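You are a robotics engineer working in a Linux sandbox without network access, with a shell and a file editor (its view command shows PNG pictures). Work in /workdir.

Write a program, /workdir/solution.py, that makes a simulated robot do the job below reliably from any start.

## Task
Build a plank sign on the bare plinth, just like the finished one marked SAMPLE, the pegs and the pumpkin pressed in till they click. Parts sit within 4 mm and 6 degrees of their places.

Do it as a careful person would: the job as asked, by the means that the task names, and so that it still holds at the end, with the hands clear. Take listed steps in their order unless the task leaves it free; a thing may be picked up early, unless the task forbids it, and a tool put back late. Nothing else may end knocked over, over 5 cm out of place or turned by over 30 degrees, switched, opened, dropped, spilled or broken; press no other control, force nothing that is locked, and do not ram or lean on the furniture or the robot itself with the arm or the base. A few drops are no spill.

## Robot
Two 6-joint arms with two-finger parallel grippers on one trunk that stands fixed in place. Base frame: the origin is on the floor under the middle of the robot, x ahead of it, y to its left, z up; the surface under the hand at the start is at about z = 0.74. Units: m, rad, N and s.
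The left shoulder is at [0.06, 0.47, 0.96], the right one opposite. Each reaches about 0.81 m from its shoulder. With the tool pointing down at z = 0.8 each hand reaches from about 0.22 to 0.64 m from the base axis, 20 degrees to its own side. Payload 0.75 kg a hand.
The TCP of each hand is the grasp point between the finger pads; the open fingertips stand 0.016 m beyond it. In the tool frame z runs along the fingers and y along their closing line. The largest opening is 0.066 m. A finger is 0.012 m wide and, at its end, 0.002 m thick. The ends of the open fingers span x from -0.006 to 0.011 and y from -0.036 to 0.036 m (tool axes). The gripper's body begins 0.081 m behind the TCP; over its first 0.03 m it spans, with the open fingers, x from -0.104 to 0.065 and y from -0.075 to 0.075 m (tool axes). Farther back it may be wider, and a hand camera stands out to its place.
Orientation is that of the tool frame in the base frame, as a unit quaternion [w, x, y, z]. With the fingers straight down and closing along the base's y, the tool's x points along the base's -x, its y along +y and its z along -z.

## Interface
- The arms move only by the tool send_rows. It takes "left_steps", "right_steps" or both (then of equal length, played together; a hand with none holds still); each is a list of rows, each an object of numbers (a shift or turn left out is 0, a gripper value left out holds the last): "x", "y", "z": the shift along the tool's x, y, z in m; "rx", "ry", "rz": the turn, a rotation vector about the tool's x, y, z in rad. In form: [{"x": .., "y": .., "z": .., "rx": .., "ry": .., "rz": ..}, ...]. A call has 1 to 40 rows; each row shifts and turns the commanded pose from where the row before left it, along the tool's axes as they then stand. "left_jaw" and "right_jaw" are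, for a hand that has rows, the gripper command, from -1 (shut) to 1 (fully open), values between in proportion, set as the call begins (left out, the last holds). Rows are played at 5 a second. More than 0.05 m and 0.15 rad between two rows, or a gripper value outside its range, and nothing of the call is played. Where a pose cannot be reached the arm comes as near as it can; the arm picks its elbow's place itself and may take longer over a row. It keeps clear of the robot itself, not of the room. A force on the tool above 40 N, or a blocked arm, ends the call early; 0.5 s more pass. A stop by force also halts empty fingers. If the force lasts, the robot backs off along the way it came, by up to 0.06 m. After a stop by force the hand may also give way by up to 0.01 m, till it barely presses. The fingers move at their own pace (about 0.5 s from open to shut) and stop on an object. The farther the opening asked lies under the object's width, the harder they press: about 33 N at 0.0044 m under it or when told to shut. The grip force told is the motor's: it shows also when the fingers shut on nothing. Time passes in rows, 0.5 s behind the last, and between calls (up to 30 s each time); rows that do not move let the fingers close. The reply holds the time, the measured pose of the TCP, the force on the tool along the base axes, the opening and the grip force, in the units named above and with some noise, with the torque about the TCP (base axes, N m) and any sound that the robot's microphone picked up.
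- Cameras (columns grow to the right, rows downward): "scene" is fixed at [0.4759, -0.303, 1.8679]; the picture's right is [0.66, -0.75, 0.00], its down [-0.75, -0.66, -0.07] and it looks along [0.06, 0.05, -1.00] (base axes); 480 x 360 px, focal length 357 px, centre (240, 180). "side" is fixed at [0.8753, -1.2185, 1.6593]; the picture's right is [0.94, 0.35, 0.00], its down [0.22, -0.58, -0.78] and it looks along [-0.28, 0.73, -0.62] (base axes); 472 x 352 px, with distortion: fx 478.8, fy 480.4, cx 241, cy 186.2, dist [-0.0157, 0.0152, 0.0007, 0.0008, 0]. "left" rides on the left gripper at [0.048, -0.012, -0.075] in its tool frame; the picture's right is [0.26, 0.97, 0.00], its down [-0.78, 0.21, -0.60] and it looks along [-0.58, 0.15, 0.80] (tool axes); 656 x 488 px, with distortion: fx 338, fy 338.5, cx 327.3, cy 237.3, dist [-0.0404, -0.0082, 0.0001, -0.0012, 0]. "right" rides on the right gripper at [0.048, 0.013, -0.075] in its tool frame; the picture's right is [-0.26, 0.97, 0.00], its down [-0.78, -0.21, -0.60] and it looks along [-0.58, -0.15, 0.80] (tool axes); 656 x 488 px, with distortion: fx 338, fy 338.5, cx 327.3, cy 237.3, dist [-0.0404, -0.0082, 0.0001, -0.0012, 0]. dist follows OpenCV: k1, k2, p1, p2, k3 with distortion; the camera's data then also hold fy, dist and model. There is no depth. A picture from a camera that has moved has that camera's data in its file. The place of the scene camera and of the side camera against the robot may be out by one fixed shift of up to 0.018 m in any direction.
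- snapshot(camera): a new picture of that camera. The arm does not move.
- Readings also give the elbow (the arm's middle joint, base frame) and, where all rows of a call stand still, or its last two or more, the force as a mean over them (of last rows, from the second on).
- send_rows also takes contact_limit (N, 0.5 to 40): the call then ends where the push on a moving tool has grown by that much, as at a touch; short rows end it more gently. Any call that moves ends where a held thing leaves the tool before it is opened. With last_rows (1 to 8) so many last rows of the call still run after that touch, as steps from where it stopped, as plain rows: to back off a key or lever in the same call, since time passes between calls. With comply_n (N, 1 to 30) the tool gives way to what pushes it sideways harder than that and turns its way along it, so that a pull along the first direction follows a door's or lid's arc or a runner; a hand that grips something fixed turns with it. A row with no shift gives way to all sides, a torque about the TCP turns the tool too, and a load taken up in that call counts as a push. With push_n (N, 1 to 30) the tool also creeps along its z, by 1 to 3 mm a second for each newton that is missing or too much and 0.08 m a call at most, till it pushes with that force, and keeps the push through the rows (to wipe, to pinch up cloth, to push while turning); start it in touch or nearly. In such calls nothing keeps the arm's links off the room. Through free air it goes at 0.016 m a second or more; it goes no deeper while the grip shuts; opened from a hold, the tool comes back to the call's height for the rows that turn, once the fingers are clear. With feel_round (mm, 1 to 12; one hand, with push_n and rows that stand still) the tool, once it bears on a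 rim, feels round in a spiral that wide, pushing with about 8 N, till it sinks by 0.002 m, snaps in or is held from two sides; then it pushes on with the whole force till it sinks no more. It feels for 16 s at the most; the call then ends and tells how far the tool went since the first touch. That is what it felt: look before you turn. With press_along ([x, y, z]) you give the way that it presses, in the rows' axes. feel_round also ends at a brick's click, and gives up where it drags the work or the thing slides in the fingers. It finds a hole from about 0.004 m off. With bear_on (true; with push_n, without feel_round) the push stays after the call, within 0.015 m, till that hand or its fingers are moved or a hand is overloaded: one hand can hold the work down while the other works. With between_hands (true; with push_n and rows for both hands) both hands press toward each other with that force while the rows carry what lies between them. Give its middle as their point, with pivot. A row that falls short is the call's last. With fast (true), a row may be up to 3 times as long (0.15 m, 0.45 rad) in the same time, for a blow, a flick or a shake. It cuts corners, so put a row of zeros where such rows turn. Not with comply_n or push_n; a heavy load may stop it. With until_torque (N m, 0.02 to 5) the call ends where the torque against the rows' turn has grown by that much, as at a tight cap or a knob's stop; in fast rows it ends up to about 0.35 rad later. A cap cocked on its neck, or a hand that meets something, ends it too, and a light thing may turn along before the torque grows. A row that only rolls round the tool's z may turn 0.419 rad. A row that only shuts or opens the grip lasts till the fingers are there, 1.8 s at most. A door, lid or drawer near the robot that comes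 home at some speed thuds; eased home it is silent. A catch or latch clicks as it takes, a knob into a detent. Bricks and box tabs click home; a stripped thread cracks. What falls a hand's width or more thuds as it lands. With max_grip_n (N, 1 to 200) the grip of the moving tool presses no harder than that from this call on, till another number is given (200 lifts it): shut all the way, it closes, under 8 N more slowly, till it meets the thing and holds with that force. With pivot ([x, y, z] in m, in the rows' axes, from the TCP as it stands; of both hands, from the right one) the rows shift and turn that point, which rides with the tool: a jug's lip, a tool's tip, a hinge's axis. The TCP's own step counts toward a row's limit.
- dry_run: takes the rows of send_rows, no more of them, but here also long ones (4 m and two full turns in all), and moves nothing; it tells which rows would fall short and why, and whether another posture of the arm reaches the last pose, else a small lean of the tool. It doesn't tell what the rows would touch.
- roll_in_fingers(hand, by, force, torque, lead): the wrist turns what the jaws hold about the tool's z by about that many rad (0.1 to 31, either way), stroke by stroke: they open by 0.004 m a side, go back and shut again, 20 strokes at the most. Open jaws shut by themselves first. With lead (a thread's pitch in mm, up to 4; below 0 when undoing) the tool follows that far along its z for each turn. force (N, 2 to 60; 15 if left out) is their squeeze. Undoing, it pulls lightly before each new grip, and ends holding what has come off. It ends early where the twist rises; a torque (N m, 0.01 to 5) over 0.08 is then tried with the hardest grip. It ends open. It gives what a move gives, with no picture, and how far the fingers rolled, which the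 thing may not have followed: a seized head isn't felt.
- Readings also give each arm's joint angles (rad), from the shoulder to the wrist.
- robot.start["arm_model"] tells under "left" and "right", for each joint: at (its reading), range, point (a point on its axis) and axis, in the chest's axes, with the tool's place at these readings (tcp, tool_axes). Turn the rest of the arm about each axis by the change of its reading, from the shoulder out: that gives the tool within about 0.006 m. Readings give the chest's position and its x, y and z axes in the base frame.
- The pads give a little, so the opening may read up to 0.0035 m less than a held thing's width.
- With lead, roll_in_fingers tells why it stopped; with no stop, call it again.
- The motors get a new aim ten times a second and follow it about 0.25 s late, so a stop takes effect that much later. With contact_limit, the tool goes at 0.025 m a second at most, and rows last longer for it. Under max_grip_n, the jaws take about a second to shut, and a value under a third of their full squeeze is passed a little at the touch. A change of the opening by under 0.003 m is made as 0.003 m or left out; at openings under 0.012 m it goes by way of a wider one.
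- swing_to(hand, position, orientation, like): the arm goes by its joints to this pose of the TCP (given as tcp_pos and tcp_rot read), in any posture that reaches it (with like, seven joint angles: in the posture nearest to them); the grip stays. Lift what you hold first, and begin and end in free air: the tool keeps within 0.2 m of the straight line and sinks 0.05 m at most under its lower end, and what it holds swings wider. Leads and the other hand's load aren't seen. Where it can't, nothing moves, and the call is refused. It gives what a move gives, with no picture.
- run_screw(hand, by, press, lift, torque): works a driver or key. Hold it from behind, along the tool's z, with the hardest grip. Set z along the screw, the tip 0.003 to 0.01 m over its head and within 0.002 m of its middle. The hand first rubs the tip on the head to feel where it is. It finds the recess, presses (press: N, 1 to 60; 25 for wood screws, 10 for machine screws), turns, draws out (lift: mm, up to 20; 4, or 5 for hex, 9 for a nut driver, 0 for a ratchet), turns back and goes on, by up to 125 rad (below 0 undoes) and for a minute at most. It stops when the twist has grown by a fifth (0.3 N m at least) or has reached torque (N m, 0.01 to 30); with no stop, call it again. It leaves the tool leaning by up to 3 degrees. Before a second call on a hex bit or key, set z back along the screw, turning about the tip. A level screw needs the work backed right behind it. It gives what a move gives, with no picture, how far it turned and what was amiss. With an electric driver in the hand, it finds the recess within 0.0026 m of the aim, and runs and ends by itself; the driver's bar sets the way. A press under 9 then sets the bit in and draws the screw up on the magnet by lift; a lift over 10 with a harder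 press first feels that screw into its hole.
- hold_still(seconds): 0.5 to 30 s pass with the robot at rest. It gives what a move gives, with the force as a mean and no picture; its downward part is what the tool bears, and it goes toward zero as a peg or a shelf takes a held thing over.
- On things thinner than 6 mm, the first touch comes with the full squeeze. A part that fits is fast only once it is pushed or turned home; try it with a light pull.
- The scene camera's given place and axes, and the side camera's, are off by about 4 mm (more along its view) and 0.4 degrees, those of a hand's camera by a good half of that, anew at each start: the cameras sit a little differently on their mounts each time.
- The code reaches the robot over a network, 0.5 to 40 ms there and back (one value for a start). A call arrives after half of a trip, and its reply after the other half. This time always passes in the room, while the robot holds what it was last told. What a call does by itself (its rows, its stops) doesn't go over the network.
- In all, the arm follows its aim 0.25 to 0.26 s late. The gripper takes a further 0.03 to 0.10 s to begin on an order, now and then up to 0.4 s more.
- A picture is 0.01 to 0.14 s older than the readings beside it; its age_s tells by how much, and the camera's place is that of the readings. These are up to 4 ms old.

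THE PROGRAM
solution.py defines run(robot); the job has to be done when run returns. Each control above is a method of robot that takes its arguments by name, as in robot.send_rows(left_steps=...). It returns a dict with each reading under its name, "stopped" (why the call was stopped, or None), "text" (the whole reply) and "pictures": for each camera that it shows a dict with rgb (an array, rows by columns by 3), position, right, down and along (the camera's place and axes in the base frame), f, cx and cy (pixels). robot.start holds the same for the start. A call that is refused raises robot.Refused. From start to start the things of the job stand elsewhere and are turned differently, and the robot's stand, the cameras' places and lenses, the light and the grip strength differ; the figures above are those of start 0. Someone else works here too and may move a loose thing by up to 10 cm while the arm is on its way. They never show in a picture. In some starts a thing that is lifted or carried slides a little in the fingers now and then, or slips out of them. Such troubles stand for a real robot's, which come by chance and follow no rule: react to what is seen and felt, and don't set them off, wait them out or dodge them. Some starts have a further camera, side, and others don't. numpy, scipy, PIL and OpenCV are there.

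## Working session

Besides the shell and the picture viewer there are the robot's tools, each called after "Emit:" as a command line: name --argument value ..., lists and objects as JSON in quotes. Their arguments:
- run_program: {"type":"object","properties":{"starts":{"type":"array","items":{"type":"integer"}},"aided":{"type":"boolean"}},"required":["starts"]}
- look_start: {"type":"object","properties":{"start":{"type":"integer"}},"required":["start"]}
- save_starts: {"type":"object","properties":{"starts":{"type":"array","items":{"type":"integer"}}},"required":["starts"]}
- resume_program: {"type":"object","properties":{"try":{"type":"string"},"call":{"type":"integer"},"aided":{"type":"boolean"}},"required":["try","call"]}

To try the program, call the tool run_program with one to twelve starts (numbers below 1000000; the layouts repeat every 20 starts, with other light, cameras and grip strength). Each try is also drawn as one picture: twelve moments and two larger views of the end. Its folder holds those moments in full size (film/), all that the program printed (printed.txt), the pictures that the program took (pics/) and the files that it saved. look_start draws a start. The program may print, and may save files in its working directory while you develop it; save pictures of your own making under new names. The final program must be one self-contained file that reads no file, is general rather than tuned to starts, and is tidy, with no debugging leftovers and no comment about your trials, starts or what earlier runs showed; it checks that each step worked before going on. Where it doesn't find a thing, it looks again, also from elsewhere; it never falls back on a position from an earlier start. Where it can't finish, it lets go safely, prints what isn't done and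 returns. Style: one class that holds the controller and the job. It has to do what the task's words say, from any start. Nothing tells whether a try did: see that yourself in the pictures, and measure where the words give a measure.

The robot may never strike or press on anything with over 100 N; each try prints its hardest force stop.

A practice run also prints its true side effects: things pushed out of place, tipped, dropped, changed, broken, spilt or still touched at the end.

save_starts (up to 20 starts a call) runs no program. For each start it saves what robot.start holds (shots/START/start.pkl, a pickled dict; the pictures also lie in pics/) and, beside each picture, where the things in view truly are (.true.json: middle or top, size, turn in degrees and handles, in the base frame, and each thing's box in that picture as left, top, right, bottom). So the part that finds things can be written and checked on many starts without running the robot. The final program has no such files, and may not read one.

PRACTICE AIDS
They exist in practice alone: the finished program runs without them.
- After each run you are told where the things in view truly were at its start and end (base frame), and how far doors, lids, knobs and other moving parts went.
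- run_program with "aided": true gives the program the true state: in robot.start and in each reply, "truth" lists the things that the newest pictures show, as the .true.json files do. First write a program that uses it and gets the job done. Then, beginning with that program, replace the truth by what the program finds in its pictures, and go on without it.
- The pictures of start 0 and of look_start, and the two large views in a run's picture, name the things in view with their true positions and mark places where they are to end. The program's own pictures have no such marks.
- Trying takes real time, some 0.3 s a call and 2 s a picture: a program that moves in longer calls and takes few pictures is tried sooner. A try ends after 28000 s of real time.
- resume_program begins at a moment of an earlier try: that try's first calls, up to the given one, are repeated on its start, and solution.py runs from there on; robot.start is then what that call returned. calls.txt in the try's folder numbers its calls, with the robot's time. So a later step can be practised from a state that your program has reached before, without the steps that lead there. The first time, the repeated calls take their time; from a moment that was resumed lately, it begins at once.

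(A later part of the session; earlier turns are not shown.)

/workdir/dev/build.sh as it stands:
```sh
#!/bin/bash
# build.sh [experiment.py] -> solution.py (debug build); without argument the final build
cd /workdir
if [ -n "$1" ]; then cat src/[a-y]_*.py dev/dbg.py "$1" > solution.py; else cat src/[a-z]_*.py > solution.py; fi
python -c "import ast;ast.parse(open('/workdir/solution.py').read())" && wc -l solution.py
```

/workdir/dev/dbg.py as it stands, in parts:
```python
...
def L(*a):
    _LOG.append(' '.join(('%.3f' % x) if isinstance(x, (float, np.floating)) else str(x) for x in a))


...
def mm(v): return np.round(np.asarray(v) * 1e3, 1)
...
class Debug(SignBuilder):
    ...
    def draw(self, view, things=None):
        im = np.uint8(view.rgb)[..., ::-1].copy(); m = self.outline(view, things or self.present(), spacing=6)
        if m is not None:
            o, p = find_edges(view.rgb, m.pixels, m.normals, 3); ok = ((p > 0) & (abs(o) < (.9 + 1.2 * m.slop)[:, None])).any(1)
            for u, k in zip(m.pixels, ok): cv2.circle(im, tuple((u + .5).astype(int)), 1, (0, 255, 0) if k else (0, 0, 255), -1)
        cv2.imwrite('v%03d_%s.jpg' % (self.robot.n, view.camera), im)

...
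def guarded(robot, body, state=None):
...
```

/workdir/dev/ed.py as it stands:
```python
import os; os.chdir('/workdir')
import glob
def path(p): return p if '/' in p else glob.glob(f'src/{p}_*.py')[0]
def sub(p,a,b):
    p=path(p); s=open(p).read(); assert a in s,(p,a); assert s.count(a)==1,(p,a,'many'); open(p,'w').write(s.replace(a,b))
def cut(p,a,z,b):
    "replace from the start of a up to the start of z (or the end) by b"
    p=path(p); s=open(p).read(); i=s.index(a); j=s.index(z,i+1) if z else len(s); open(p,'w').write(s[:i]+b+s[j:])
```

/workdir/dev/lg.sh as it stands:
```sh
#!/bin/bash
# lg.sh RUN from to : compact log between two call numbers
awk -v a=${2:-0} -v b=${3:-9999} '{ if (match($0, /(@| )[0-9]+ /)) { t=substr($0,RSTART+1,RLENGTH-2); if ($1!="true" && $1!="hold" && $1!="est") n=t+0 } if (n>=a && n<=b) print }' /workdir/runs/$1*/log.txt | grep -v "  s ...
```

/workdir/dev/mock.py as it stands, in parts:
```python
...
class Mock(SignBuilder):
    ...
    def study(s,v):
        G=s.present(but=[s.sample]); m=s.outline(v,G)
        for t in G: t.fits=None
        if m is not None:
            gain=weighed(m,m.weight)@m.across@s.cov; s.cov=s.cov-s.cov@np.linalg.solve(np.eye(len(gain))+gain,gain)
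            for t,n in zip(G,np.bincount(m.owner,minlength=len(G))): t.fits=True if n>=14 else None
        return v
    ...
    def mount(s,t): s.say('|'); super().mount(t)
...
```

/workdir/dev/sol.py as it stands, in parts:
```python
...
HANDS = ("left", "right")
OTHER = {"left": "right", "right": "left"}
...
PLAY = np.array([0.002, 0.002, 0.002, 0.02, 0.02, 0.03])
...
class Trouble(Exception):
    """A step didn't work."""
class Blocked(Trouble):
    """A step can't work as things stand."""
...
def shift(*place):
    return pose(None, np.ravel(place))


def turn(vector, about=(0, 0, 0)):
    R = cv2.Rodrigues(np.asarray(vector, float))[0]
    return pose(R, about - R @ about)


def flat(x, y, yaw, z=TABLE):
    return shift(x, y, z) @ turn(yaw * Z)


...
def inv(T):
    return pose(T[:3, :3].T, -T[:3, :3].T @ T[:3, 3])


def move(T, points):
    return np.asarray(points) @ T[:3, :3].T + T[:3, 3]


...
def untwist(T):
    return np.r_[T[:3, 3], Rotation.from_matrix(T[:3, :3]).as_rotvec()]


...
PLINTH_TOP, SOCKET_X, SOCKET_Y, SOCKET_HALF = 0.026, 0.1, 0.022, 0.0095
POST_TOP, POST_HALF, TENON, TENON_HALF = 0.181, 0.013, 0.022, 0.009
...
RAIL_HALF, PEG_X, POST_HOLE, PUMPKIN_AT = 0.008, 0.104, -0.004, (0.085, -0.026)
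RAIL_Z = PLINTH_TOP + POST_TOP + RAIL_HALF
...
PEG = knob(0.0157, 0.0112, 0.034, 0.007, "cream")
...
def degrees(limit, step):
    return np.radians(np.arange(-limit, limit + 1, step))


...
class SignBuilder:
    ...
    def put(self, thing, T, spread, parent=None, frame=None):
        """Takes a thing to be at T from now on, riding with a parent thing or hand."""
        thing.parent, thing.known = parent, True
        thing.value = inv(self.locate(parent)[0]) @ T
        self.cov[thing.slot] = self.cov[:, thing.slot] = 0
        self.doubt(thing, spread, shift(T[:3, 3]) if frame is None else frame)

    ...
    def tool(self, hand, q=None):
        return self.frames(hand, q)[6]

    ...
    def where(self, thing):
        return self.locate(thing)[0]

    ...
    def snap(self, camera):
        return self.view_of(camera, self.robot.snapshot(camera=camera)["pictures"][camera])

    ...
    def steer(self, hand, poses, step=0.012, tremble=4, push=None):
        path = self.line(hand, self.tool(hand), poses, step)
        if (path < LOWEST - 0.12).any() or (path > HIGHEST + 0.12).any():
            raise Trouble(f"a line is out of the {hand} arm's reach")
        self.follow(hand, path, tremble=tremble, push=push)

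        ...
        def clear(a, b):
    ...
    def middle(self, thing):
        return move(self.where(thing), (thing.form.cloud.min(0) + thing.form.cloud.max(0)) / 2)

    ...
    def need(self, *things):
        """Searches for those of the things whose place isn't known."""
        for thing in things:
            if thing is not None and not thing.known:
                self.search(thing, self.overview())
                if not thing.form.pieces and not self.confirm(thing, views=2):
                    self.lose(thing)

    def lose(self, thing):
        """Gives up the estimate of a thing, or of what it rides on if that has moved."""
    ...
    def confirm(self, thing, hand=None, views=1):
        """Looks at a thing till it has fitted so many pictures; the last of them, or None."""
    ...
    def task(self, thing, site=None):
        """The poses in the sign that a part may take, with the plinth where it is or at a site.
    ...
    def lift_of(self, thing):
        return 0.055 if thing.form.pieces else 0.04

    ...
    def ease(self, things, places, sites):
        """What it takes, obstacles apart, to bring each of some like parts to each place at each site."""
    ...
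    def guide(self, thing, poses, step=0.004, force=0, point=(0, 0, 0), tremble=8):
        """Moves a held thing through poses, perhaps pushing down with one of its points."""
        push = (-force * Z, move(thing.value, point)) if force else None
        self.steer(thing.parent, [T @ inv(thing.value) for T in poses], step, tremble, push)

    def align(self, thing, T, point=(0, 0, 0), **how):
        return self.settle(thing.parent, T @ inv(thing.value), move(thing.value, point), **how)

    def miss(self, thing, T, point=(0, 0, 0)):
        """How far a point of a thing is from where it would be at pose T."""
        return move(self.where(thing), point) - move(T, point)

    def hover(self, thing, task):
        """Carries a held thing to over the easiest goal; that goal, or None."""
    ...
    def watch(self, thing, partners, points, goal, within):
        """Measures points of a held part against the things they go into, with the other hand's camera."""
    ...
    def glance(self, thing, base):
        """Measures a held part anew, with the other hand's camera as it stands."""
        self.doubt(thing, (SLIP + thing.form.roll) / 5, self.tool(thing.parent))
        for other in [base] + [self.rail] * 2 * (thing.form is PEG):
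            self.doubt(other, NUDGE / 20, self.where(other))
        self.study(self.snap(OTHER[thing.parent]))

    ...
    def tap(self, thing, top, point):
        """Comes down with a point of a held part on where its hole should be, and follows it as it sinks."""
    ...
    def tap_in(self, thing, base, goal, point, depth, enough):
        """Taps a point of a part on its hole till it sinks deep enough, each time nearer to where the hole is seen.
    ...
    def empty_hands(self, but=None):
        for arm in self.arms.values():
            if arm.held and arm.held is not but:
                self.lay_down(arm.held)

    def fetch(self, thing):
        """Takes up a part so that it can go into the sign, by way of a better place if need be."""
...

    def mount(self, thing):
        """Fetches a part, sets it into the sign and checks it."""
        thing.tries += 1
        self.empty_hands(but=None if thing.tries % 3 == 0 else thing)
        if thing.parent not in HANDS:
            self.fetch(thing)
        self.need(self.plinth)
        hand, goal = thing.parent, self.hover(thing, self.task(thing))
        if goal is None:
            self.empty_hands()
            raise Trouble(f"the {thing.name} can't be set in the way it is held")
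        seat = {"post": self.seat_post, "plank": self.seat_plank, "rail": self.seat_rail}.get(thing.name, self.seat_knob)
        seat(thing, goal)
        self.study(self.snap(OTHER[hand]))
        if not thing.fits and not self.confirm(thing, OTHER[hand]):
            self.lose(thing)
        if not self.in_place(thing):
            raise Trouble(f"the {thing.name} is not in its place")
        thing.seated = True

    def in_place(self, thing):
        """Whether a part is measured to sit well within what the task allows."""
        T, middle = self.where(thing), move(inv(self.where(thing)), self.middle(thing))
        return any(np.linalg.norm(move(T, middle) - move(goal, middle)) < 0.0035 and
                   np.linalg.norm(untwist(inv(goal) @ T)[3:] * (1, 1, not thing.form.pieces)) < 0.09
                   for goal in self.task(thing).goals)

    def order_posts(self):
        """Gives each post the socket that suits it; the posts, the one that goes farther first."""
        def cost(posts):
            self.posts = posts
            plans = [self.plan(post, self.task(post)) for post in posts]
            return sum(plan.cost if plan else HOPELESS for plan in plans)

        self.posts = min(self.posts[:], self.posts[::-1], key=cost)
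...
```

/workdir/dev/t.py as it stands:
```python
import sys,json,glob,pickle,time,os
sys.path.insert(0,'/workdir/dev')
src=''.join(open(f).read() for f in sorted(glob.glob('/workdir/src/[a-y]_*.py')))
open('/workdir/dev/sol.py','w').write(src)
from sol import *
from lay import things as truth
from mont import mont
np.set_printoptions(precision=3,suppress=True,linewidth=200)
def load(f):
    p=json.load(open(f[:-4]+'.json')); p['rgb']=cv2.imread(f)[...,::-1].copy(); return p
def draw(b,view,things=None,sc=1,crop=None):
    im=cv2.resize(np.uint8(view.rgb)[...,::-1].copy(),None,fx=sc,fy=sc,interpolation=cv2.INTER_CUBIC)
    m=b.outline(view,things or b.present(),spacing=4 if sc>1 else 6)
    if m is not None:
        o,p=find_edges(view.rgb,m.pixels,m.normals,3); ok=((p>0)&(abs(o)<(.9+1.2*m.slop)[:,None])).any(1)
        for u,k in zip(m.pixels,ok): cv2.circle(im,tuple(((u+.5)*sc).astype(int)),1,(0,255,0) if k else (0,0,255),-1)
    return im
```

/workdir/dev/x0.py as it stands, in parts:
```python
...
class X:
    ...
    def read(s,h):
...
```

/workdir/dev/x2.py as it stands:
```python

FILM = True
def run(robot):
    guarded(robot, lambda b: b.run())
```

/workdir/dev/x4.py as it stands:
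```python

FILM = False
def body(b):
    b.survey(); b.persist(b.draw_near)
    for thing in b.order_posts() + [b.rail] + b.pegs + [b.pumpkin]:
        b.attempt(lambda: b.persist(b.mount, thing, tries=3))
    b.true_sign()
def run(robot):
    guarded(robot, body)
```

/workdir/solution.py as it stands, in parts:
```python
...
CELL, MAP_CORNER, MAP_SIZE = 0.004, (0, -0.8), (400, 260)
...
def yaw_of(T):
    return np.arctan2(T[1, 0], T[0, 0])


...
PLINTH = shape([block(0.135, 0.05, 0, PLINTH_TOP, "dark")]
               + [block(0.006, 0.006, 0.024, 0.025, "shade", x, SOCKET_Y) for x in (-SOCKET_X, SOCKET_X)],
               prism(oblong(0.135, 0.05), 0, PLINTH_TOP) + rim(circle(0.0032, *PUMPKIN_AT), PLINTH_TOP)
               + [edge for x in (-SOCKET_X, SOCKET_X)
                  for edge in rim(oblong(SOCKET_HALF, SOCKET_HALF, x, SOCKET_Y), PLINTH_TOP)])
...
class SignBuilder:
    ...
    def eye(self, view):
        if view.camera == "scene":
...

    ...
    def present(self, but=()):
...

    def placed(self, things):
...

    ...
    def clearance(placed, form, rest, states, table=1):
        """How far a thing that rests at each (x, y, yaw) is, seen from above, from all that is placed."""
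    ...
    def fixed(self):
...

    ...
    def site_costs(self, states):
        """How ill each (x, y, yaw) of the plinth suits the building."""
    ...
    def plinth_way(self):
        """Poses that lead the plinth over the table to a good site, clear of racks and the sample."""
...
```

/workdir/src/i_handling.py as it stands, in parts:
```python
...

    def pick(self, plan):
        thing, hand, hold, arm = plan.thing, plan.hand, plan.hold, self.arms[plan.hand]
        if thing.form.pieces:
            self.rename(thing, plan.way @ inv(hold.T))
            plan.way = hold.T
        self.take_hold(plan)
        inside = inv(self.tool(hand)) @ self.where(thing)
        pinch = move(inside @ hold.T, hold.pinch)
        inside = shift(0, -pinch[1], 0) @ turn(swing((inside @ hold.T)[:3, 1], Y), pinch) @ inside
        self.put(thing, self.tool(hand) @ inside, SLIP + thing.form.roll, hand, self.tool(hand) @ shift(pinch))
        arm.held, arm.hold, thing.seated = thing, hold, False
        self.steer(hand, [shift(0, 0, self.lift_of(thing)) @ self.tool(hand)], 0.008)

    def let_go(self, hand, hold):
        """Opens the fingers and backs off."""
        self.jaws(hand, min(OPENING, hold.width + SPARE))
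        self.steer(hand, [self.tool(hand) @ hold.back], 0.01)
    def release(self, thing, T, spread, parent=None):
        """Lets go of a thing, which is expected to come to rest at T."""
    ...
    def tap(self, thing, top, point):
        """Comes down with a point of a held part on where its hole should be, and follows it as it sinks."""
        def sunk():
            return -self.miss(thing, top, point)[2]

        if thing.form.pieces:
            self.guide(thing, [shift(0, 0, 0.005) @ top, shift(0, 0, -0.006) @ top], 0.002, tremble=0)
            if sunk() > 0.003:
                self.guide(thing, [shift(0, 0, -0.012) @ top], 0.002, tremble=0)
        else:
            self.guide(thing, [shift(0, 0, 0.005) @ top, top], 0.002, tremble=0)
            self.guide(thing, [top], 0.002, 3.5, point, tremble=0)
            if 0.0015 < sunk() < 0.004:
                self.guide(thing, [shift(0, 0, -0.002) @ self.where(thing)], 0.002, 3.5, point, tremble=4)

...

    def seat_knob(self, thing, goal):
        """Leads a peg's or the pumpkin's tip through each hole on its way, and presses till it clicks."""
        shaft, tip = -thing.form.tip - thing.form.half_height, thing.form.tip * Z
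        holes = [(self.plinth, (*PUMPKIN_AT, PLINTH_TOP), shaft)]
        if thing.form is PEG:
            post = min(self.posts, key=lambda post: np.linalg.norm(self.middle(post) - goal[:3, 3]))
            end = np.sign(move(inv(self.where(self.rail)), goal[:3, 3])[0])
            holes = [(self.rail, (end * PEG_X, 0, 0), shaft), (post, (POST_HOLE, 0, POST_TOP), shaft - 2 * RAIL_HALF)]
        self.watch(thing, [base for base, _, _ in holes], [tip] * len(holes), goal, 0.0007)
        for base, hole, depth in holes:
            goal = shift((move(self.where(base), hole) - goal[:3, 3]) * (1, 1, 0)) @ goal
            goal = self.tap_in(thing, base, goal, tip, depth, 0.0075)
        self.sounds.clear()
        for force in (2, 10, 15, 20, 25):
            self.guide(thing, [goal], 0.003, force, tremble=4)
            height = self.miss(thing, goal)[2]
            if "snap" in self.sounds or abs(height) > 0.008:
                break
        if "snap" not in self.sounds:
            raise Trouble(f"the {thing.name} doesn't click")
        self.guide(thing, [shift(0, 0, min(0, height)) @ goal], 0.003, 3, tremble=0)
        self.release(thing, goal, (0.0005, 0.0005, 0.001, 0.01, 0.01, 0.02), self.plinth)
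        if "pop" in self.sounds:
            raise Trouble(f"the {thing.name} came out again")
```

View /workdir/dev/a.png

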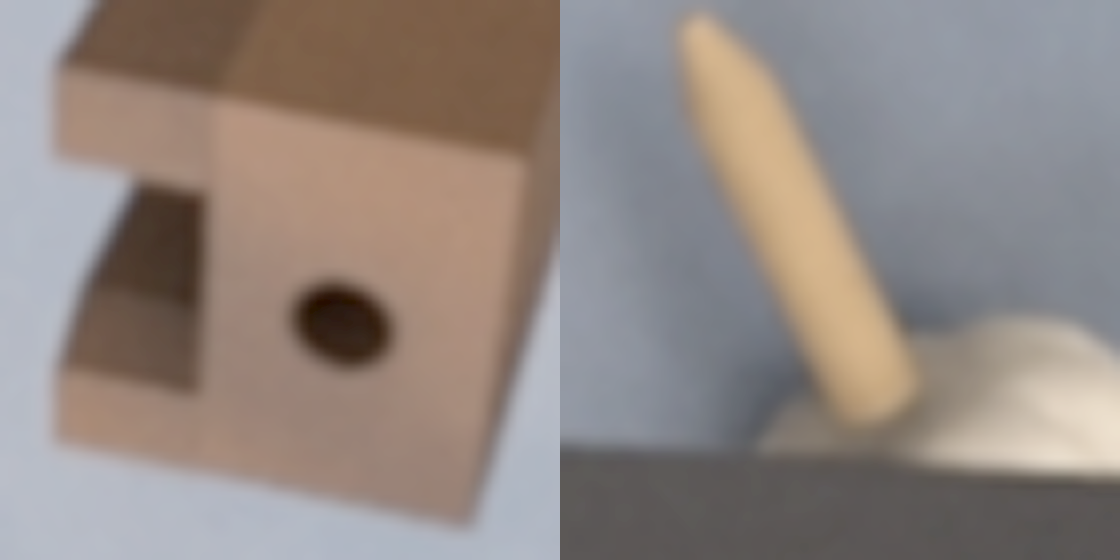

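```bash
cd /workdir; ls runs/037_start49/ck*; python - <<'EOF'
import json,glob
f=sorted(glob.glob('/workdir/shots/9/pics/*scene*.true.json'))[0]
d=json.load(open(f)); T=d['things'] if isinstance(d,dict) else d
for t in T:
    if 'peg' in t['name'] or 'rail' in t['name']: print(t)
EOF
cat > dev/x5.py <<'EOF'

FILM = False
def show(b, tag):
    b.robot.snapshot(camera='scene')
    T = b.robot.truth; T = T.get('things', []) if isinstance(T, dict) else T
    L('TRUE', tag, [(t['name'][-4:], [round(1e3*c, 1) for c in t['centre']], t['tilt']) for t in T if t['centre'][2] > .8 or 'bare' in t['name']])
def body(b):
    show(b, 'start')
    thing = b.pegs[0]
    b.fetch(thing); goal = b.hover(thing, b.task(thing))
    shaft, tip = -thing.form.tip - thing.form.half_height, thing.form.tip * Z
    post = min(b.posts, key=lambda post: np.linalg.norm(b.middle(post) - goal[:3, 3]))
    end = np.sign(move(inv(b.where(b.rail)), goal[:3, 3])[0])
    b.watch(thing, [b.rail, post], [tip] * 2, goal, 0.0007)
    goal = shift((move(b.where(b.rail), (end * PEG_X, 0, 0)) - goal[:3, 3]) * (1, 1, 0)) @ goal
    goal = b.tap_in(thing, b.rail, goal, tip, shaft, 0.0075)
    show(b, 'in rail')
    goal = shift((move(b.where(post), (POST_HOLE, 0, POST_TOP)) - goal[:3, 3]) * (1, 1, 0)) @ goal
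    top = shift(0, 0, shaft - 0.016) @ goal
    b.align(thing, shift(0, 0, 0.008) @ top, tip, within=0.0015, tries=2)
    b.tap(thing, top, tip); b.glance(thing, post); show(b, 'tapped')
    for force in (3, 3, 6, 9, 12, 15, 18, 22, 26):
        h = b.miss(thing, goal, tip)[2]
        b.guide(thing, [shift(0, 0, max(0, h - 0.002)) @ goal], 0.002, force, tip, tremble=8)
        b.draw(b.snap(OTHER[thing.parent]))
        L('HEIGHT', force, mm(b.miss(thing, goal, tip))); show(b, force)
        if 'snap' in b.sounds: break
def run(robot):
    guarded(robot, body, '/workdir/runs/037_start49/ck_131_mount_peg.pkl')
EOF
dev/build.sh dev/x5.py
```

```text
runs/037_start49/ck_044_drag.pkl
runs/037_start49/ck_044_draw_near.pkl
runs/037_start49/ck_061_mount_post.pkl
runs/037_start49/ck_082_mount_post.pkl
runs/037_start49/ck_108_mount_rail.pkl
runs/037_start49/ck_131_mount_peg.pkl
runs/037_start49/ck_193_mount_peg.pkl
runs/037_start49/ck_204_mount_peg.pkl
runs/037_start49/ck_217_mount_peg.pkl
runs/037_start49/ck_234_mount_peg.pkl
runs/037_start49/ck_241_mount_peg.pkl
runs/037_start49/ck_268_mount_pumpkin.pkl
runs/037_start49/ck_273_mount_pumpkin.pkl
runs/037_start49/ck_278_mount_pumpkin.pkl
runs/037_start49/ck_283_end.pkl
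{'name': 'sign cap rail', 'centre': [0.295, -0.19, 0.748], 'size': [0.25, 0.032, 0.016], 'yaw': 74.0, 'tilt': 0, 'foot_top_z': [0.74, 0.756], 'box': [235, 240, 322, 270]}
{'name': 'cream pumpkin peg', 'centre': [0.389, -0.153, 0.754], 'size': [0.031, 0.031, 0.062], 'yaw': -166.0, 'tilt': 84, 'foot_top_z': [0.729, 0.779], 'box': [252, 219, 273, 230]}
{'name': 'cream pumpkin peg', 'centre': [0.5, -0.458, 0.774], 'size': [0.031, 0.031, 0.062], 'yaw': -56.0, 'tilt': 4, 'foot_top_z': [0.742, 0.807], 'box': [363, 172, 374, 183]}
2306 solution.py
```

Emit:
resume_program --try "037_start49" --call 131 --aided true

```text
start 49: the program ran to its end; ended at 442 s after 36 calls; force stops 0; side effects: ps peg is still touched; picture: runs/038_start49/film.png
truly, at the start (base frame, m): bare sign plinth middle [0.627, -0.101, 0.753], turned 91.0 degrees; grooved post middle [0.617, -0.313, 0.856], turned 178.0 degrees; grooved post middle [0.614, -0.403, 0.856], turned -92.0 degrees; green plank middle [0.539, 0.232, 0.764], turned -76.0 degrees; orange plank middle [0.64, 0.258, 0.764], turned -76.0 degrees; white plank middle [0.439, 0.207, 0.764], turned -76.0 degrees; red plank middle [0.59, 0.245, 0.764], turned -76.0 degrees; yellow plank middle [0.489, 0.22, 0.764], turned -76.0 degrees; sign cap rail middle [0.295, -0.19, 0.748], turned 74.0 degrees; cream pumpkin peg middle [0.389, -0.153, 0.754], turned -166.0 degrees; cream pumpkin peg middle [0.5, -0.458, 0.774], turned -56.0 degrees; orange wooden pumpkin middle [0.5, -0.207, 0.762], turned 48.0 degrees; plank rack middle [0.539, 0.232, 0.746], turned -76.0 degrees; post and peg rack middle [0.565, -0.356, 0.758], turned -92.0 degrees
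truly, at the end (base frame, m): bare sign plinth middle [0.38, -0.022, 0.753], turned -10.0 degrees; grooved post middle [0.483, -0.018, 0.846], turned 170.0 degrees; grooved post middle [0.285, 0.016, 0.846], turned -10.0 degrees; green plank middle [0.539, 0.232, 0.764], turned -76.0 degrees; orange plank middle [0.64, 0.258, 0.764], turned -76.0 degrees; white plank middle [0.439, 0.207, 0.764], turned -76.0 degrees; red plank middle [0.59, 0.245, 0.764], turned -76.0 degrees; yellow plank middle [0.489, 0.22, 0.764], turned -76.0 degrees; sign cap rail middle [0.385, 0.0, 0.955], turned 171.0 degrees; cream pumpkin peg middle [0.389, -0.153, 0.754], turned -166.0 degrees; cream pumpkin peg middle [0.281, 0.017, 0.962], turned 52.0 degrees; orange wooden pumpkin middle [0.5, -0.207, 0.762], turned 48.0 degrees; plank rack middle [0.539, 0.232, 0.746], turned -76.0 degrees
[]
calls 167 sim 442 real 130 cpu 10
```

```bash
cd /workdir; grep -v "see.*bad: \[\]" runs/038_start49/log.txt | sed 's/  */ /g;s/\[ /[/g;s/\. / /g;s/\.\]/]/g;s/\.0\([],]\)/\1/g' | cut -c1-220
```

```text
TRUE start [('inth', [380, -22, 753], 0), ('post', [483, -18, 846], 0), ('post', [286, 17, 846], 0), ('rail', [386, 0, 955], 0)]
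> pick @132 t=0
 hold right cost 0.6 at [0 0 0] z [-0.34 0 -0.94] y [0 1 0] skew 1
 settle 138 tries 1 left 2.2
 settle 139 tries 1 left 1.3
 shut 140 w 28.6 grip 32.900
 watch 146 in hand [0.1 -0.2 0.7] mm [-0 0.2 0.2] deg scatter [0.4, 0.4]
 settle 147 tries 1 left 1.5
 guide 148 f 0 miss [0.4 0.9 -1.5] rot [0.1 0.1 0 ] F [2 12 2] lead [1 -3 0 -1 5 0] w 28.6
 guide 149 f 0 miss [0.2 -0.7 -2.7] rot [-0.3 0.2 0.1] F [-2 -8 -6] lead [2 -1 -6 -3 2 3] w 28.6
TRUE in rail [('inth', [380, -22, 753], 0), ('post', [483, -18, 846], 0), ('post', [286, 17, 846], 0), ('rail', [386, 0, 955], 0), (' peg', [284, 17, 979], 0)]
 settle 152 tries 1 left 1.4
 guide 153 f 0 miss [0.7 0.5 3.5] rot [0.4 -0.3 -0.1] F [3 11 6] lead [0 4 4 4 -1 -2] w 28.6
TRUE tapped [('inth', [380, -22, 753], 0), ('post', [483, -18, 846], 0), ('post', [286, 17, 846], 0), ('rail', [386, 0, 955], 0), (' peg', [283, 18, 976], 0)]
 guide 156 f 3 miss [-0.3 0 1.1] rot [-0 -0 0.1] F [0 2 3] lead [-1 9 7 3 -3 2] w 28.6
HEIGHT 3 [-0.3 0.1 14.6]
TRUE 3 [('inth', [380, -22, 753], 0), ('post', [483, -18, 846], 0), ('post', [286, 17, 846], 0), ('rail', [385, 0, 955], 0), (' peg', [282, 18, 975], 0)]
 guide 159 f 3 miss [0.2 1 1.4] rot [0.2 -0.1 0.3] F [-3 -4 3] lead [0 10 6 4 2 4] w 28.6
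HEIGHT 3 [0.4 1 14 ]
TRUE 3 [('inth', [380, -22, 753], 0), ('post', [483, -18, 846], 0), ('post', [286, 17, 846], 0), ('rail', [386, 0, 955], 0), (' peg', [283, 18, 974], 0)]
 guide 162 f 6 miss [-0.5 -1 -2.2] rot [-0.3 0.2 0.1] F [-1 -4 1] lead [0 17 2 4 2 1] w 28.6
HEIGHT 6 [-0.6 -0.9 9.8]
TRUE 6 [('inth', [380, -22, 753], 0), ('post', [483, -18, 846], 0), ('post', [285, 16, 846], 0), ('rail', [385, -1, 955], 0), (' peg', [282, 16, 970], 1)]
 HEARD 165 snap
 guide 165 f 9 miss [-1 -1.2 -6.3] rot [-0.5 0.2 -0.1] F [-1 -4 5] lead [-1 22 1 7 7 -4] w 28.6
HEIGHT 9 [-1.2 -1 1.5]
TRUE 9 [('inth', [380, -22, 753], 0), ('post', [483, -18, 846], 0), ('post', [285, 16, 846], 0), ('rail', [385, 0, 955], 0), (' peg', [281, 17, 962], 1)]
```

```bash
cd /workdir; dev/lg.sh 037_start49 192 283 | grep -v "settle\|^> recover\|^> find\|^< f" | cut -c1-200 | head -60; cut -c1-100 dev/o1.txt dev/o2.txt | awk '{print $1,$2,$3,$4,$5,$6,$7,$8,$9,$10}' | cut -c1-70; grep -h "FAIL\|!" dev/o1.txt dev/o2.txt | cut -c1-700
```

```text
!! 192 the peg doesn't find its hole @ mount>mount>seat_knob>tap_in
> mount peg @193 t=504
 see 196 left d 0.2mm 0.1deg ok: 7 bad: ['rail', 'peg']
 see 198 left d 0.4mm 0.0deg ok: 9 bad: ['rail']
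 see 200 left d 0.1mm 0.0deg ok: 3 bad: ['rail']
 see 202 left d 0.3mm 0.1deg ok: 7 bad: ['rail']
 see 204 left d 0.9mm 0.0deg ok: 11 bad: ['rail', 'post']
 watch 204 in hand [-0.9 -0.2 -1.8] mm [-0.7 -2.8 0.4] deg scatter [3.1, 1.3]
!! 204 the rail is not where it should be @ mount>mount>seat_knob>watch>watch>lose
> mount peg @204 t=539
 guide 208 f 1 miss [2 -1.3 0.8] rot [0.1 -0.3 -0.2] w 24.1
> release peg @208 t=556
> pick @210 t=560
 hold right cost 0.9 at [0 0 0] z [-0.5 0 -0.87] y [0 1 0] skew 0
 see 213 right d 0.0mm 0.0deg ok: 1 bad: ['plinth', 'peg', 'post']
 see 215 right d 1.4mm 0.2deg ok: 7 bad: ['post rack', 'peg', 'post', 'plank']
 see 217 right d 0.2mm 0.0deg ok: 3 bad: ['post rack', 'peg']
! pick Trouble('the peg is not where it should be')
!! 217 the peg is not where it should be @ mount>mount>fetch>pick>take_hold>take_hold>lose
> mount peg @217 t=572
> pick @217 t=572
 hold right cost 1.4 at [0 0 0] z [-0.94 0 -0.34] y [0 1 0] skew 4
 see 219 right d 0.2mm 0.0deg ok: 2 bad: ['post rack']
 shut 225 w 28.6 grip 32.500
 see 229 left d 0.3mm 0.1deg ok: 10 bad: ['post rack', 'post']
 see 231 left d 0.5mm 0.1deg ok: 3 bad: ['post']
 see 233 left d 0.3mm 0.1deg ok: 3 bad: ['post rack', 'post']
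 see 234 left d 0.1mm 0.0deg ok: 3 bad: ['post rack', 'post']
 watch 234 in hand [-0.2 -0.4 1.1] mm [0.3 -1.1 -0.2] deg scatter [2.9, 1.0]
!! 234 the rail is not where it should be @ mount>mount>seat_knob>watch>watch>lose
> mount peg @234 t=628
 see 236 left d 0.1mm 0.0deg ok: 3 bad: ['post rack', 'post']
 see 238 left d 0.4mm 0.1deg ok: 3 bad: ['post']
 see 240 left d 0.4mm 0.1deg ok: 3 bad: ['post']
 see 241 left d 0.1mm 0.0deg ok: 3 bad: ['post']
 watch 241 in hand [0.4 0.1 -0.8] mm [0.2 -0.3 -0.4] deg scatter [2.9, 1.0]
!! 241 the rail is not where it should be @ mount>mount>seat_knob>watch>watch>lose
> mount peg @241 t=646
 guide 246 f 1 miss [-0.1 0.4 0.5] rot [0.1 -0.1 -0.1] w 28.6
> release peg @246 t=668
> pick @248 t=671
 hold right cost 0.9 at [0 0 0] z [-0.5 0 -0.87] y [0 1 0] skew 0
 see 252 right d 0.2mm 0.0deg ok: 2 bad: ['post rack']
 shut 258 w 25.8 grip 33.300
 see 263 left d 0.0mm 0.0deg ok: 2 bad: ['post rack', 'post']
 see 265 left d 0.1mm 0.0deg ok: 2 bad: ['post']
 see 267 left d 0.1mm 0.0deg ok: 2 bad: ['post rack', 'post']
 see 268 left d 0.1mm 0.0deg ok: 2 bad: ['post rack', 'post']
 watch 268 in hand [0 0 0] mm [0 0 0] deg scatter [6.3, 6.0]
!! 268 the rail is not where it should be @ mount>mount>seat_knob>watch>watch>lose
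> mount pumpkin @268 t=733
 STOP 271 stopped in row 4 (right hand): the force on the tool passed its limit at 40 N (the readings are from after the stop); the commanded pose is now the measured one
> mount pumpkin @273 t=750
 STOP 276 stopped in row 3 (right hand): the force on the tool passed its limit at 44 N (the readings are from after the stop); the commanded pose is now the measured one
> mount pumpkin @278 t=759
 STOP 281 stopped in row 4 (right hand): the force on the tool passed its limit at 40 N (the readings are from after the stop); the commanded pose is now the measured one
 true grooved post [101 22 106] -180 0
0 ok cpu 116 sim 603 snaps 56 | PARK
1 ok cpu 122 sim 652 snaps 56 | PARK
2 ok cpu 92 sim 631 snaps 57 | PARK
3 ok cpu 75 sim 578 snaps 53 | PARK
4 ok cpu 87 sim 575 snaps 52 | PARK
5 ok cpu 102 sim 559 snaps 52 | DRAG
6 ok cpu 122 sim 614 snaps 55 | PARK
7 ok cpu 112 sim 593 snaps 57 | PARK
8 ok cpu 91 sim 588 snaps 54 | PARK
9 ok cpu 89 sim 641 snaps 57 | PARK
10 ok cpu 124 sim 619 snaps 56 | PARK
11 ok cpu 121 sim 640 snaps 55 | PARK
12 FAIL no hand can set the plank in @attempt><lambda>>persist>attempt
13 ok cpu 86 sim 634 snaps 55 | PARK
14 ok cpu 88 sim 597 snaps 54 | PARK
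15 ok cpu 84 sim 567 snaps 54 | PARK
16 ok cpu 95 sim 595 snaps 53 | DRAG
17 ok cpu 103 sim 642 snaps 54 | PARK
18 ok cpu 99 sim 543 snaps 56 | DRAG
19 ok cpu 87 sim 570 snaps 54 | PARK
7 ok cpu 112 sim 593 snaps 57 | PARK rail l c2.0 t15 ->0.54,0.51 | DRAG 9 ->0.35 0.03 0 plih l c0.0 t0 | | PARK !! the pumpkin can't be moved to a better place | post r c1.2 t60 | post r c0.9 t15 | | PARK !! the pumpkin can't be moved to a better place | plak l c0.3 t0 | plak l c0.3 t0 | plak l c0.4 t0 | plak l c0.3 t0 | plak l c0.3 t0 | rail l c0.3 t0 | pegg r c1.4 t60 | pegg r c2.2 t60 cl-10 | | PARK pumn r c7.3 t54 ->0.54,-0.48 pumn r c1.3 t50 !! the pumpkin can't be made out in the hand |
12 FAIL no hand can set the plank in @attempt><lambda>>persist>attempt>mount>fetch cpu 23 sim 279 snaps 23 | PARK pegg r c1.9 t84 ->0.27,-0.06 | PARK rail r c3.3 t30 ->0.30,-0.42 | DRAG 15 ->0.48 -0.22 165 plih r c0.0 t10 | pumn r c1.9 t60 | post r c0.7 t15 | post r c0.6 t45 | plak r c2.1 t30 | !! no hand can set the plank in
18 ok cpu 99 sim 543 snaps 56 | DRAG 8 ->0.33 -0.03 -54 plih r c0.0 t10 | | PARK !! the pumpkin can't be moved to a better place | post r c0.8 t30 | post r c0.5 t45 | | PARK pumn r c5.0 t75 ->0.57,-0.30 pumn r c1.3 t50 | plak l c1.7 t10 SKEW-8 | plak l c5.7 t20 SKEW-28 | plak l c0.7 t10 | plak l c2.7 t10 SKEW-20 | plak l c0.9 t10 | rail r c0.6 t30 | pegg r c2.4 t50 cl-10 | pegg r c0.9 t30
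```

```bash
cd /workdir/dev; cat > e_.py <<'EOF'
from ed import *
sub('i', '''            if sunk() > 0.003:
                self.guide(thing, [shift(0, 0, -0.012) @ top], 0.002, tremble=0)
''', '''            for force in (3, 6, 9):
                if sunk() > 0.0075 or force > 3 and sunk() < 0.001:
                    break
                self.guide(thing, [shift(0, 0, -sunk() - 0.003) @ top], 0.002, force, point)
''')
s = open('/workdir/src/i_handling.py').read()
s = s[:s.index('    def seat_knob(')] + '''    def seat_knob(self, thing, goal):
        """Leads a peg's or the pumpkin's tip into each hole on its way, and presses it home."""
        shaft, tip = -thing.form.tip - thing.form.half_height, thing.form.tip * Z
        holes = [(self.plinth, (*PUMPKIN_AT, PLINTH_TOP), shaft, 0.007)]
        if thing.form is PEG:
            post = min(self.posts, key=lambda post: np.linalg.norm(self.middle(post) - goal[:3, 3]))
            end = np.sign(move(inv(self.where(self.rail)), goal[:3, 3])[0])
            holes = [(self.rail, (end * PEG_X, 0, 0), shaft, 0.007),
                     (post, (POST_HOLE, 0, POST_TOP), shaft - 2 * RAIL_HALF, 0.0015)]
        self.watch(thing, [hole[0] for hole in holes], [tip] * len(holes), goal, 0.0007)
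        self.sounds.clear()
        for base, hole, depth, enough in holes:
            goal = shift((move(self.where(base), hole) - goal[:3, 3]) * (1, 1, 0)) @ goal
            goal = self.tap_in(thing, base, goal, tip, depth, enough)
        self.press_home(thing, goal)

    def clicked(self):
        return [sound for sound in self.sounds if sound in ("snap", "pop")][-1:] == ["snap"]

    def press_home(self, thing, goal):
        """Presses ever harder, and in the end with a wiggle, till the part clicks.

        A peg is left in its hole even without a click: wedged there, it would draw the post out.
        """
        for count, force in enumerate((4, 8, 12, 15, 18, 21, 24, 24, 27, 27)):
            height = self.miss(thing, goal)[2]
            if self.clicked() or height < -0.005:
                break
            wiggle = 0.0015 * (count > 4) * np.array([np.cos(2.4 * count), np.sin(2.4 * count), 0])
            self.guide(thing, [shift(wiggle + max(0, height - 0.004) * Z) @ goal], 0.003, force)
        if self.clicked() or thing.form is PEG:
            reached = shift(0, 0, self.miss(thing, goal)[2]) @ goal
            self.guide(thing, [reached], 0.003, 3, tremble=0)
            self.release(thing, goal if self.clicked() else reached, PLAY / 2, self.plinth)
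        if not self.clicked():
            raise Trouble(f"the {thing.name} doesn't click")
'''
open('/workdir/src/i_handling.py', 'w').write(s)
sub('i', '''    def pick(self, plan):
''', '''    def grab(self, plan):
        """Takes hold of a thing, which from then on rides with the hand."""
''')
sub('i', '''        arm.held, arm.hold, thing.seated = thing, hold, False
        self.steer(hand, [shift(0, 0, self.lift_of(thing)) @ self.tool(hand)], 0.008)
''', '''        arm.held, arm.hold, thing.seated = thing, hold, False

    def pick(self, plan):
        self.grab(plan)
        self.steer(plan.hand, [shift(0, 0, self.lift_of(plan.thing)) @ self.tool(plan.hand)], 0.008)
''')
cut('j', '    def mount(self, thing):', '    def in_place(', '''    def mount(self, thing):
        """Fetches a part, sets it into the sign and checks it."""
        thing.tries += 1
        self.empty_hands(but=None if thing.tries % 3 == 0 else thing)
        if thing.form is PEG and thing.parent is self.plinth:
            return self.press_again(thing)
        if thing.parent not in HANDS:
            self.fetch(thing)
        self.need(self.plinth)
        hand, goal = thing.parent, self.hover(thing, self.task(thing))
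        if goal is None:
            self.empty_hands()
            raise Trouble(f"the {thing.name} can't be set in the way it is held")
        if thing.form.pieces:
            return self.seat_knob(thing, goal)
        {"post": self.seat_post, "plank": self.seat_plank, "rail": self.seat_rail}[thing.name](thing, goal)
        self.study(self.snap(OTHER[hand]))
        if not thing.fits and not self.confirm(thing, OTHER[hand]):
            self.lose(thing)
        if not self.in_place(thing):
            raise Trouble(f"the {thing.name} is not in its place")
        thing.seated = True

    def press_again(self, peg):
        """Takes a new hold on a peg that stands in its hole, and presses it home."""
        T = self.where(peg)
        goal = shift(0, 0, self.task(peg).goals[0, 2, 3] - T[2, 3]) @ T
        plan = self.plan(peg, Record(goals=goal @ [turn(roll * Z) for roll in degrees(180, 15)], rise=0, sink=0, extra=0.0))
        if plan is None:
            raise Blocked("no hand can press the peg home")
        self.grab(plan)
        self.press_home(peg, shift(0, 0, goal[2, 3] - T[2, 3]) @ self.where(peg))

''')
sub('i', '''        if not self.clicked():
            raise Trouble(f"the {thing.name} doesn't click")
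''', '''        thing.seated = self.clicked()
        if not thing.seated:
            raise Trouble(f"the {thing.name} doesn't click")
''')
sub('j', '''np.linalg.norm(untwist(inv(goal) @ T)[3:] * (1, 1, not thing.form.pieces)) < 0.09
                   for goal''', '''np.linalg.norm(untwist(inv(goal) @ T)[3:]) < 0.09 for goal''')
EOF
python e_.py; cd ..; dev/build.sh dev/x4.py; cat dev/mock.py
```

```text
2317 solution.py
"""Ideal-robot test of the planning on the saved layouts (optionally jittered)."""
from t import *
import traceback
class Mock(SignBuilder):
    def __init__(s,lay,seed=0,jit=0):
        st=pickle.load(open(f'/workdir/shots/{lay}/start.pkl','rb')); super().__init__(Record(start=st,Refused=KeyError))
        s.out=[]; s.rows=0; s.calls=0; s.snaps=0; r=np.random.default_rng(seed*100+lay); TR=truth(lay)
        get=lambda n:[t for t in TR if n in t['name']]
        P=lambda t:flat(*t['centre'][:2],np.radians(t['yaw']))
        pr=P(get('green plank')[0]); a,b=sorted(get('grooved post'),key=lambda t:-t['centre'][1])
        qr=flat(*(np.add(a['centre'],b['centre'])[:2]/2),np.radians(b['yaw']))@shift(0,-.05,0)
        sp=np.full(6,1e-4); s.cov*=1e-2
        s.put(s.plank_rack,pr,sp); s.put(s.post_rack,qr,sp); s.put(s.plinth,P(get('bare')[0]),sp)
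        s.put(s.sample,flat(max(.79,pr[0,3]+.26),pr[1,3]+.02,np.radians(-78)),sp); s.put(s.rail,P(get('rail')[0])@rests(RAIL)[0],sp)
        s.posts[0].value=s.posts[0].value@turn(-np.pi/2*Z)
        for p in s.posts: p.form=POST
        s.planks=[s.planks[k] for k in(2,4,0,3,1)]
        for th,L in((s.pegs[0],get('cream')[:1]),(s.pegs[1],get('cream')[1:]),([s.pumpkin][0],get('orange wooden'))):
            t=L[0] if L else dict(centre=[.4,-.62,.76],tilt=84)
            for _ in range(50):
                T=flat(*t['centre'][:2],r.uniform(-np.pi,np.pi))@rests(th.form)[2 if t['tilt']<20 else 0]
                T=T@shift(0,0,.012 if th.form is PEG else .004)
                if t['centre'][2]>.772 and t['tilt']>20: T=shift(0,0,.016)@T
                if gap(th.form,T,planes_of(s.placed(s.present())))>-.001: break
            s.put(th,T,sp)
        s.table=np.zeros(MAP_SIZE,np.uint8); s.table[50:345,48:235]=1
        for h,a in s.arms.items(): a.q=a.sent=s.resting(h); a.anchored=True
    def say(s,*a): s.out.append(' '.join('%.2f'%x if isinstance(x,(float,np.floating)) else str(x) for x in a))
    def follow(s,hand,path,pace=1.,tremble=0,push=None):
        a=s.arms[hand]; s.rows+=len(spaced([a.q]+list(path),pace))+max(2,tremble); s.calls+=1; a.q=a.sent=path[-1]; s.sounds.append('snap')
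    def jaws(s,hand,w): s.arms[hand].width=w or s.grip-.002; s.rows+=2; s.calls+=1
    def snap(s,c): s.snaps+=1; return Record(camera=c,lens=s.lenses[c],q=s.arms[c].q,width=s.arms[c].width)
    def study(s,v):
        G=s.present(but=[s.sample]); m=s.outline(v,G)
        for t in G: t.fits=None
        if m is not None:
            gain=weighed(m,m.weight)@m.across@s.cov; s.cov=s.cov-s.cov@np.linalg.solve(np.eye(len(gain))+gain,gain)
            for t,n in zip(G,np.bincount(m.owner,minlength=len(G))): t.fits=True if n>=14 else None
        return v
    def take_hold(s,p):
        s.grip=p.hold.width; T=s.where(p.thing)@p.way
        skew=0 if p.thing.form.pieces else np.degrees(untwist(inv(p.hold.T)@p.way)[3])
        s.say(' ',p.thing.name[:3]+p.thing.name[-1],p.hand[0],'c%.1f'%getattr(p,'cost',0),'t%.0f'%np.degrees(np.arccos(-np.clip(p.hold.T[2,2],-1,1))),*(['SKEW%.0f'%skew] if abs(skew)>1 else []),*(['cl%.0f'%np.degrees(np.arcsin(T[2,1]))] if p.thing.form.pieces and abs(T[2,1])>.1 else []))
        super().take_hold(p)
    def park(s,t,*a): s.say('| PARK'); super().park(t,*a); s.say('->%.2f,%.2f'%tuple(s.where(t)[:2,3]))
    def overview(s): pass
    def search(s,t,v): t.known=True; s.say('!!SEARCH',t.name)
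    def drag(s,way): s.say('| DRAG',len(way),'->%.2f %.2f %.0f'%(*way[-1][:2,3],np.degrees(yaw_of(way[-1])))); super().drag(way)
    def mount(s,t): s.say('|'); super().mount(t)
    def survey(s): pass
    def anchor(s,h): pass
    def attempt(s,*a):
        r=super().attempt(*a)
        if not r and s.trouble is not getattr(s,'last',0): s.last=s.trouble; s.say('!!',str(s.trouble))
        return r
    def guide(s,t,poses,step=.004,force=0,point=0*Z,tremble=8): super().guide(t,[shift(0,0,-.005*(force in(2.5,3.5)))@T for T in poses],step,force,point,tremble)
    def route(s,h,g,pl):
        r=super().route(h,g,pl); a=s.arms[h]
        if r is None: s.say('NOROUTE',*[s.room(h,q,pl,load=a.held and (a.held.form,a.held.value))*1e3 for q in(a.q,g)],a.width*1e3,s.tool(h)[:3,3],s.tool(h,g)[:3,3])
        return r
if __name__=='__main__':
    seed=int(sys.argv[1])
    for lay in map(int,sys.argv[2:]):
        b=Mock(lay,seed); t0=time.time()
        try: b.build(); res='ok' if all(t.seated for t in b.pegs+[b.pumpkin]) else 'KNOBS'
        except Trouble as e: res='FAIL '+str(e)+' @'+'>'.join(f.name for f in traceback.extract_tb(e.__traceback__)[2:] if 'sol.py' in f.filename)
        print(lay,res,'cpu %.0f sim %.0f snaps %d'%(time.time()-t0,b.rows*.2+b.calls*.5,b.snaps),' '.join(b.out).replace('   ',' ') if res!="ok" or os.environ.get("V") else " ".join(o for o in b.out if "|" in o and len(o)>1 or "!!" in o or "SKEW" in o),flush=True)
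```

```bash
cd /workdir; dev/build.sh dev/x2.py; sed -i 's/^FILM = True$/FILM = False/' solution.py dev/x2.py; python dev/t.py; cat > dev/k5.py <<'EOF'
from mock import *
lay=int(sys.argv[1]); b=Mock(lay,0)
way=b.plinth_way(); print([(*np.round(T[:2,3],2).tolist(),round(np.degrees(yaw_of(T)))) for T in (way[0],way[-1])])
im=np.full((400,260,3),255,np.uint8)
def poly(form,T,c): cv2.polylines(im,[cv2.convexHull(np.int32((move(T,form.cloud)[:,:2]-MAP_CORNER)/CELL))],True,c,1)
for f,T in b.placed(b.present()): poly(f,T,(0,0,0))
for T in way[::3]+way[-1:]: poly(PLINTH,T,(0,0,255))
im[:,47]=0; im[200]=180
cv2.imwrite('/workdir/dev/a.png',cv2.resize(im[::-1],None,fx=2,fy=2))
st=np.array(list(itertools.product(np.arange(.25,.52,.03),np.arange(-.24,.2,.03),np.radians(np.arange(-180,180,15)))))
hard=b.clearance(b.fixed(),PLINTH,np.eye(4),st); st=st[hard>.009]; c=b.site_costs(st)
for k in np.argsort(c)[:8]: print(np.round(st[k]*(1,1,57.3),2),round(c[k],2))
print(b.site_costs(np.array([[*way[-1][:2,3],yaw_of(way[-1])]])))
EOF
python dev/k5.py 12
```

```text
2312 solution.py
[(0.69, -0.16, 158), (0.48, -0.22, 165)]
[  0.37  -0.15 165.01] 1.78
[  0.37  -0.18 165.01] 1.79
[  0.4   -0.15 165.01] 1.8
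[  0.4   -0.18 165.01] 1.8
[   0.37   -0.15 -180.01] 1.82
[   0.34   -0.15 -180.01] 1.83
[  0.43  -0.21 165.01] 1.83
[  0.4   -0.18 150.01] 1.83
[1.873]
```

View /workdir/dev/a.png

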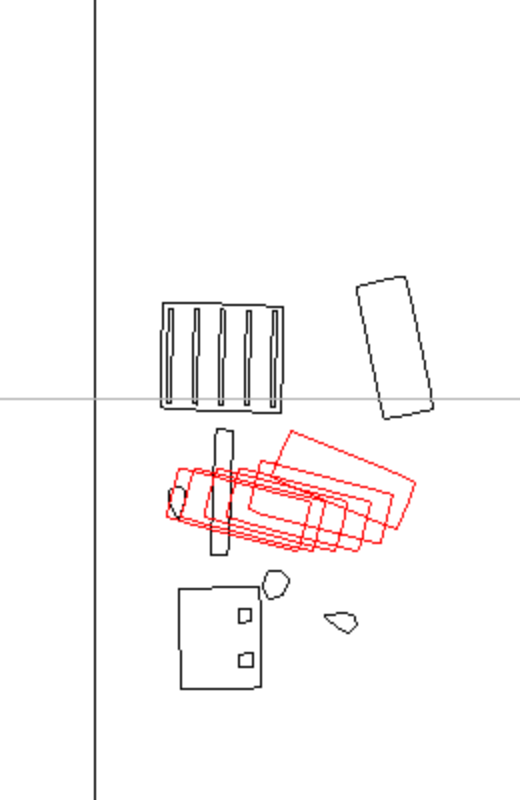

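```bash
cd /workdir; cat > dev/k6.py <<'EOF'
from mock import *
lay=int(sys.argv[1]); b=Mock(lay,0)
for t in b.pegs+[b.pumpkin,b.rail]: t.known=False
for st in eval(sys.argv[2]):
    S=flat(st[0],st[1],np.radians(st[2])); b.put(b.plinth,S,np.zeros(6))
    e=b.ease(b.planks,[shift(0,SOCKET_Y,RAIL_Z+.012)],S[None])[:,0,0]
    out=[]
    for k,p in enumerate(b.planks):
        for o in b.planks[:k]: o.known=False
        pl=b.plan(p,b.task(p)); out.append(pl and '%s%.1f'%(pl.hand[0],pl.cost))
        for o in b.planks: o.known=True
    print(st,np.round(e,1),out,b.site_costs(np.array([[st[0],st[1],np.radians(st[2])]])), round(float(b.clearance(b.fixed(),PLINTH,np.eye(4),np.array([[st[0],st[1],np.radians(st[2])]]))[0]),3))
print([np.round(b.where(p)[:2,3],2) for p in b.planks])
EOF
python dev/k6.py 12 "[(.48,-.22,165),(.43,-.21,165),(.4,-.18,165),(.37,-.15,165),(.34,-.12,180),(.36,-.1,180),(.26,-.15,90),(.26,-.15,-90)]"
```

```text
(0.48, -0.22, 165) [1.6 4.4 0.5 2.7 0.9] ['r2.1', 'r5.7', 'r1.1', 'r3.1', 'r1.4'] [1.881] 0.106
(0.43, -0.21, 165) [1.6 4.4 0.5 2.7 0.9] ['r2.1', 'r5.7', 'r1.1', 'r3.1', 'r1.4'] [1.828] 0.088
(0.4, -0.18, 165) [1.6 4.4 0.5 2.7 0.9] ['r2.1', 'r5.7', 'r1.1', 'r3.1', 'r1.4'] [1.805] 0.065
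(0.37, -0.15, 165) [1.6 4.5 0.5 2.7 0.9] ['r2.1', 'r5.7', 'r1.1', 'r3.1', 'r1.4'] [1.782] 0.035
(0.34, -0.12, 180) [1.6 4.4 0.5 2.7 0.9] ['r2.1', 'r5.7', 'r1.1', 'r3.1', 'r1.4'] [1.851] 0.013
(0.36, -0.1, 180) [1.6 4.4 0.5 2.7 0.9] ['r2.1', 'r5.7', 'r1.1', 'r3.1', 'r1.4'] [1.978] 0.026
(0.26, -0.15, 90) [2.6 5.9 1.1 3.9 1.6] ['r2.7', 'r6.7', 'r1.4', 'r3.8', 'r2.0'] [3.213] 0.01
(0.26, -0.15, -90) [1.5 2.1 0.5 1.8 0.9] ['l1.8', 'l2.2', 'r1.2', 'l1.8', 'r1.5'] [4.588] 0.01
[array([0.44, 0.08]), array([0.55, 0.08]), array([0.34, 0.09]), array([0.5 , 0.08]), array([0.39, 0.09])]
```

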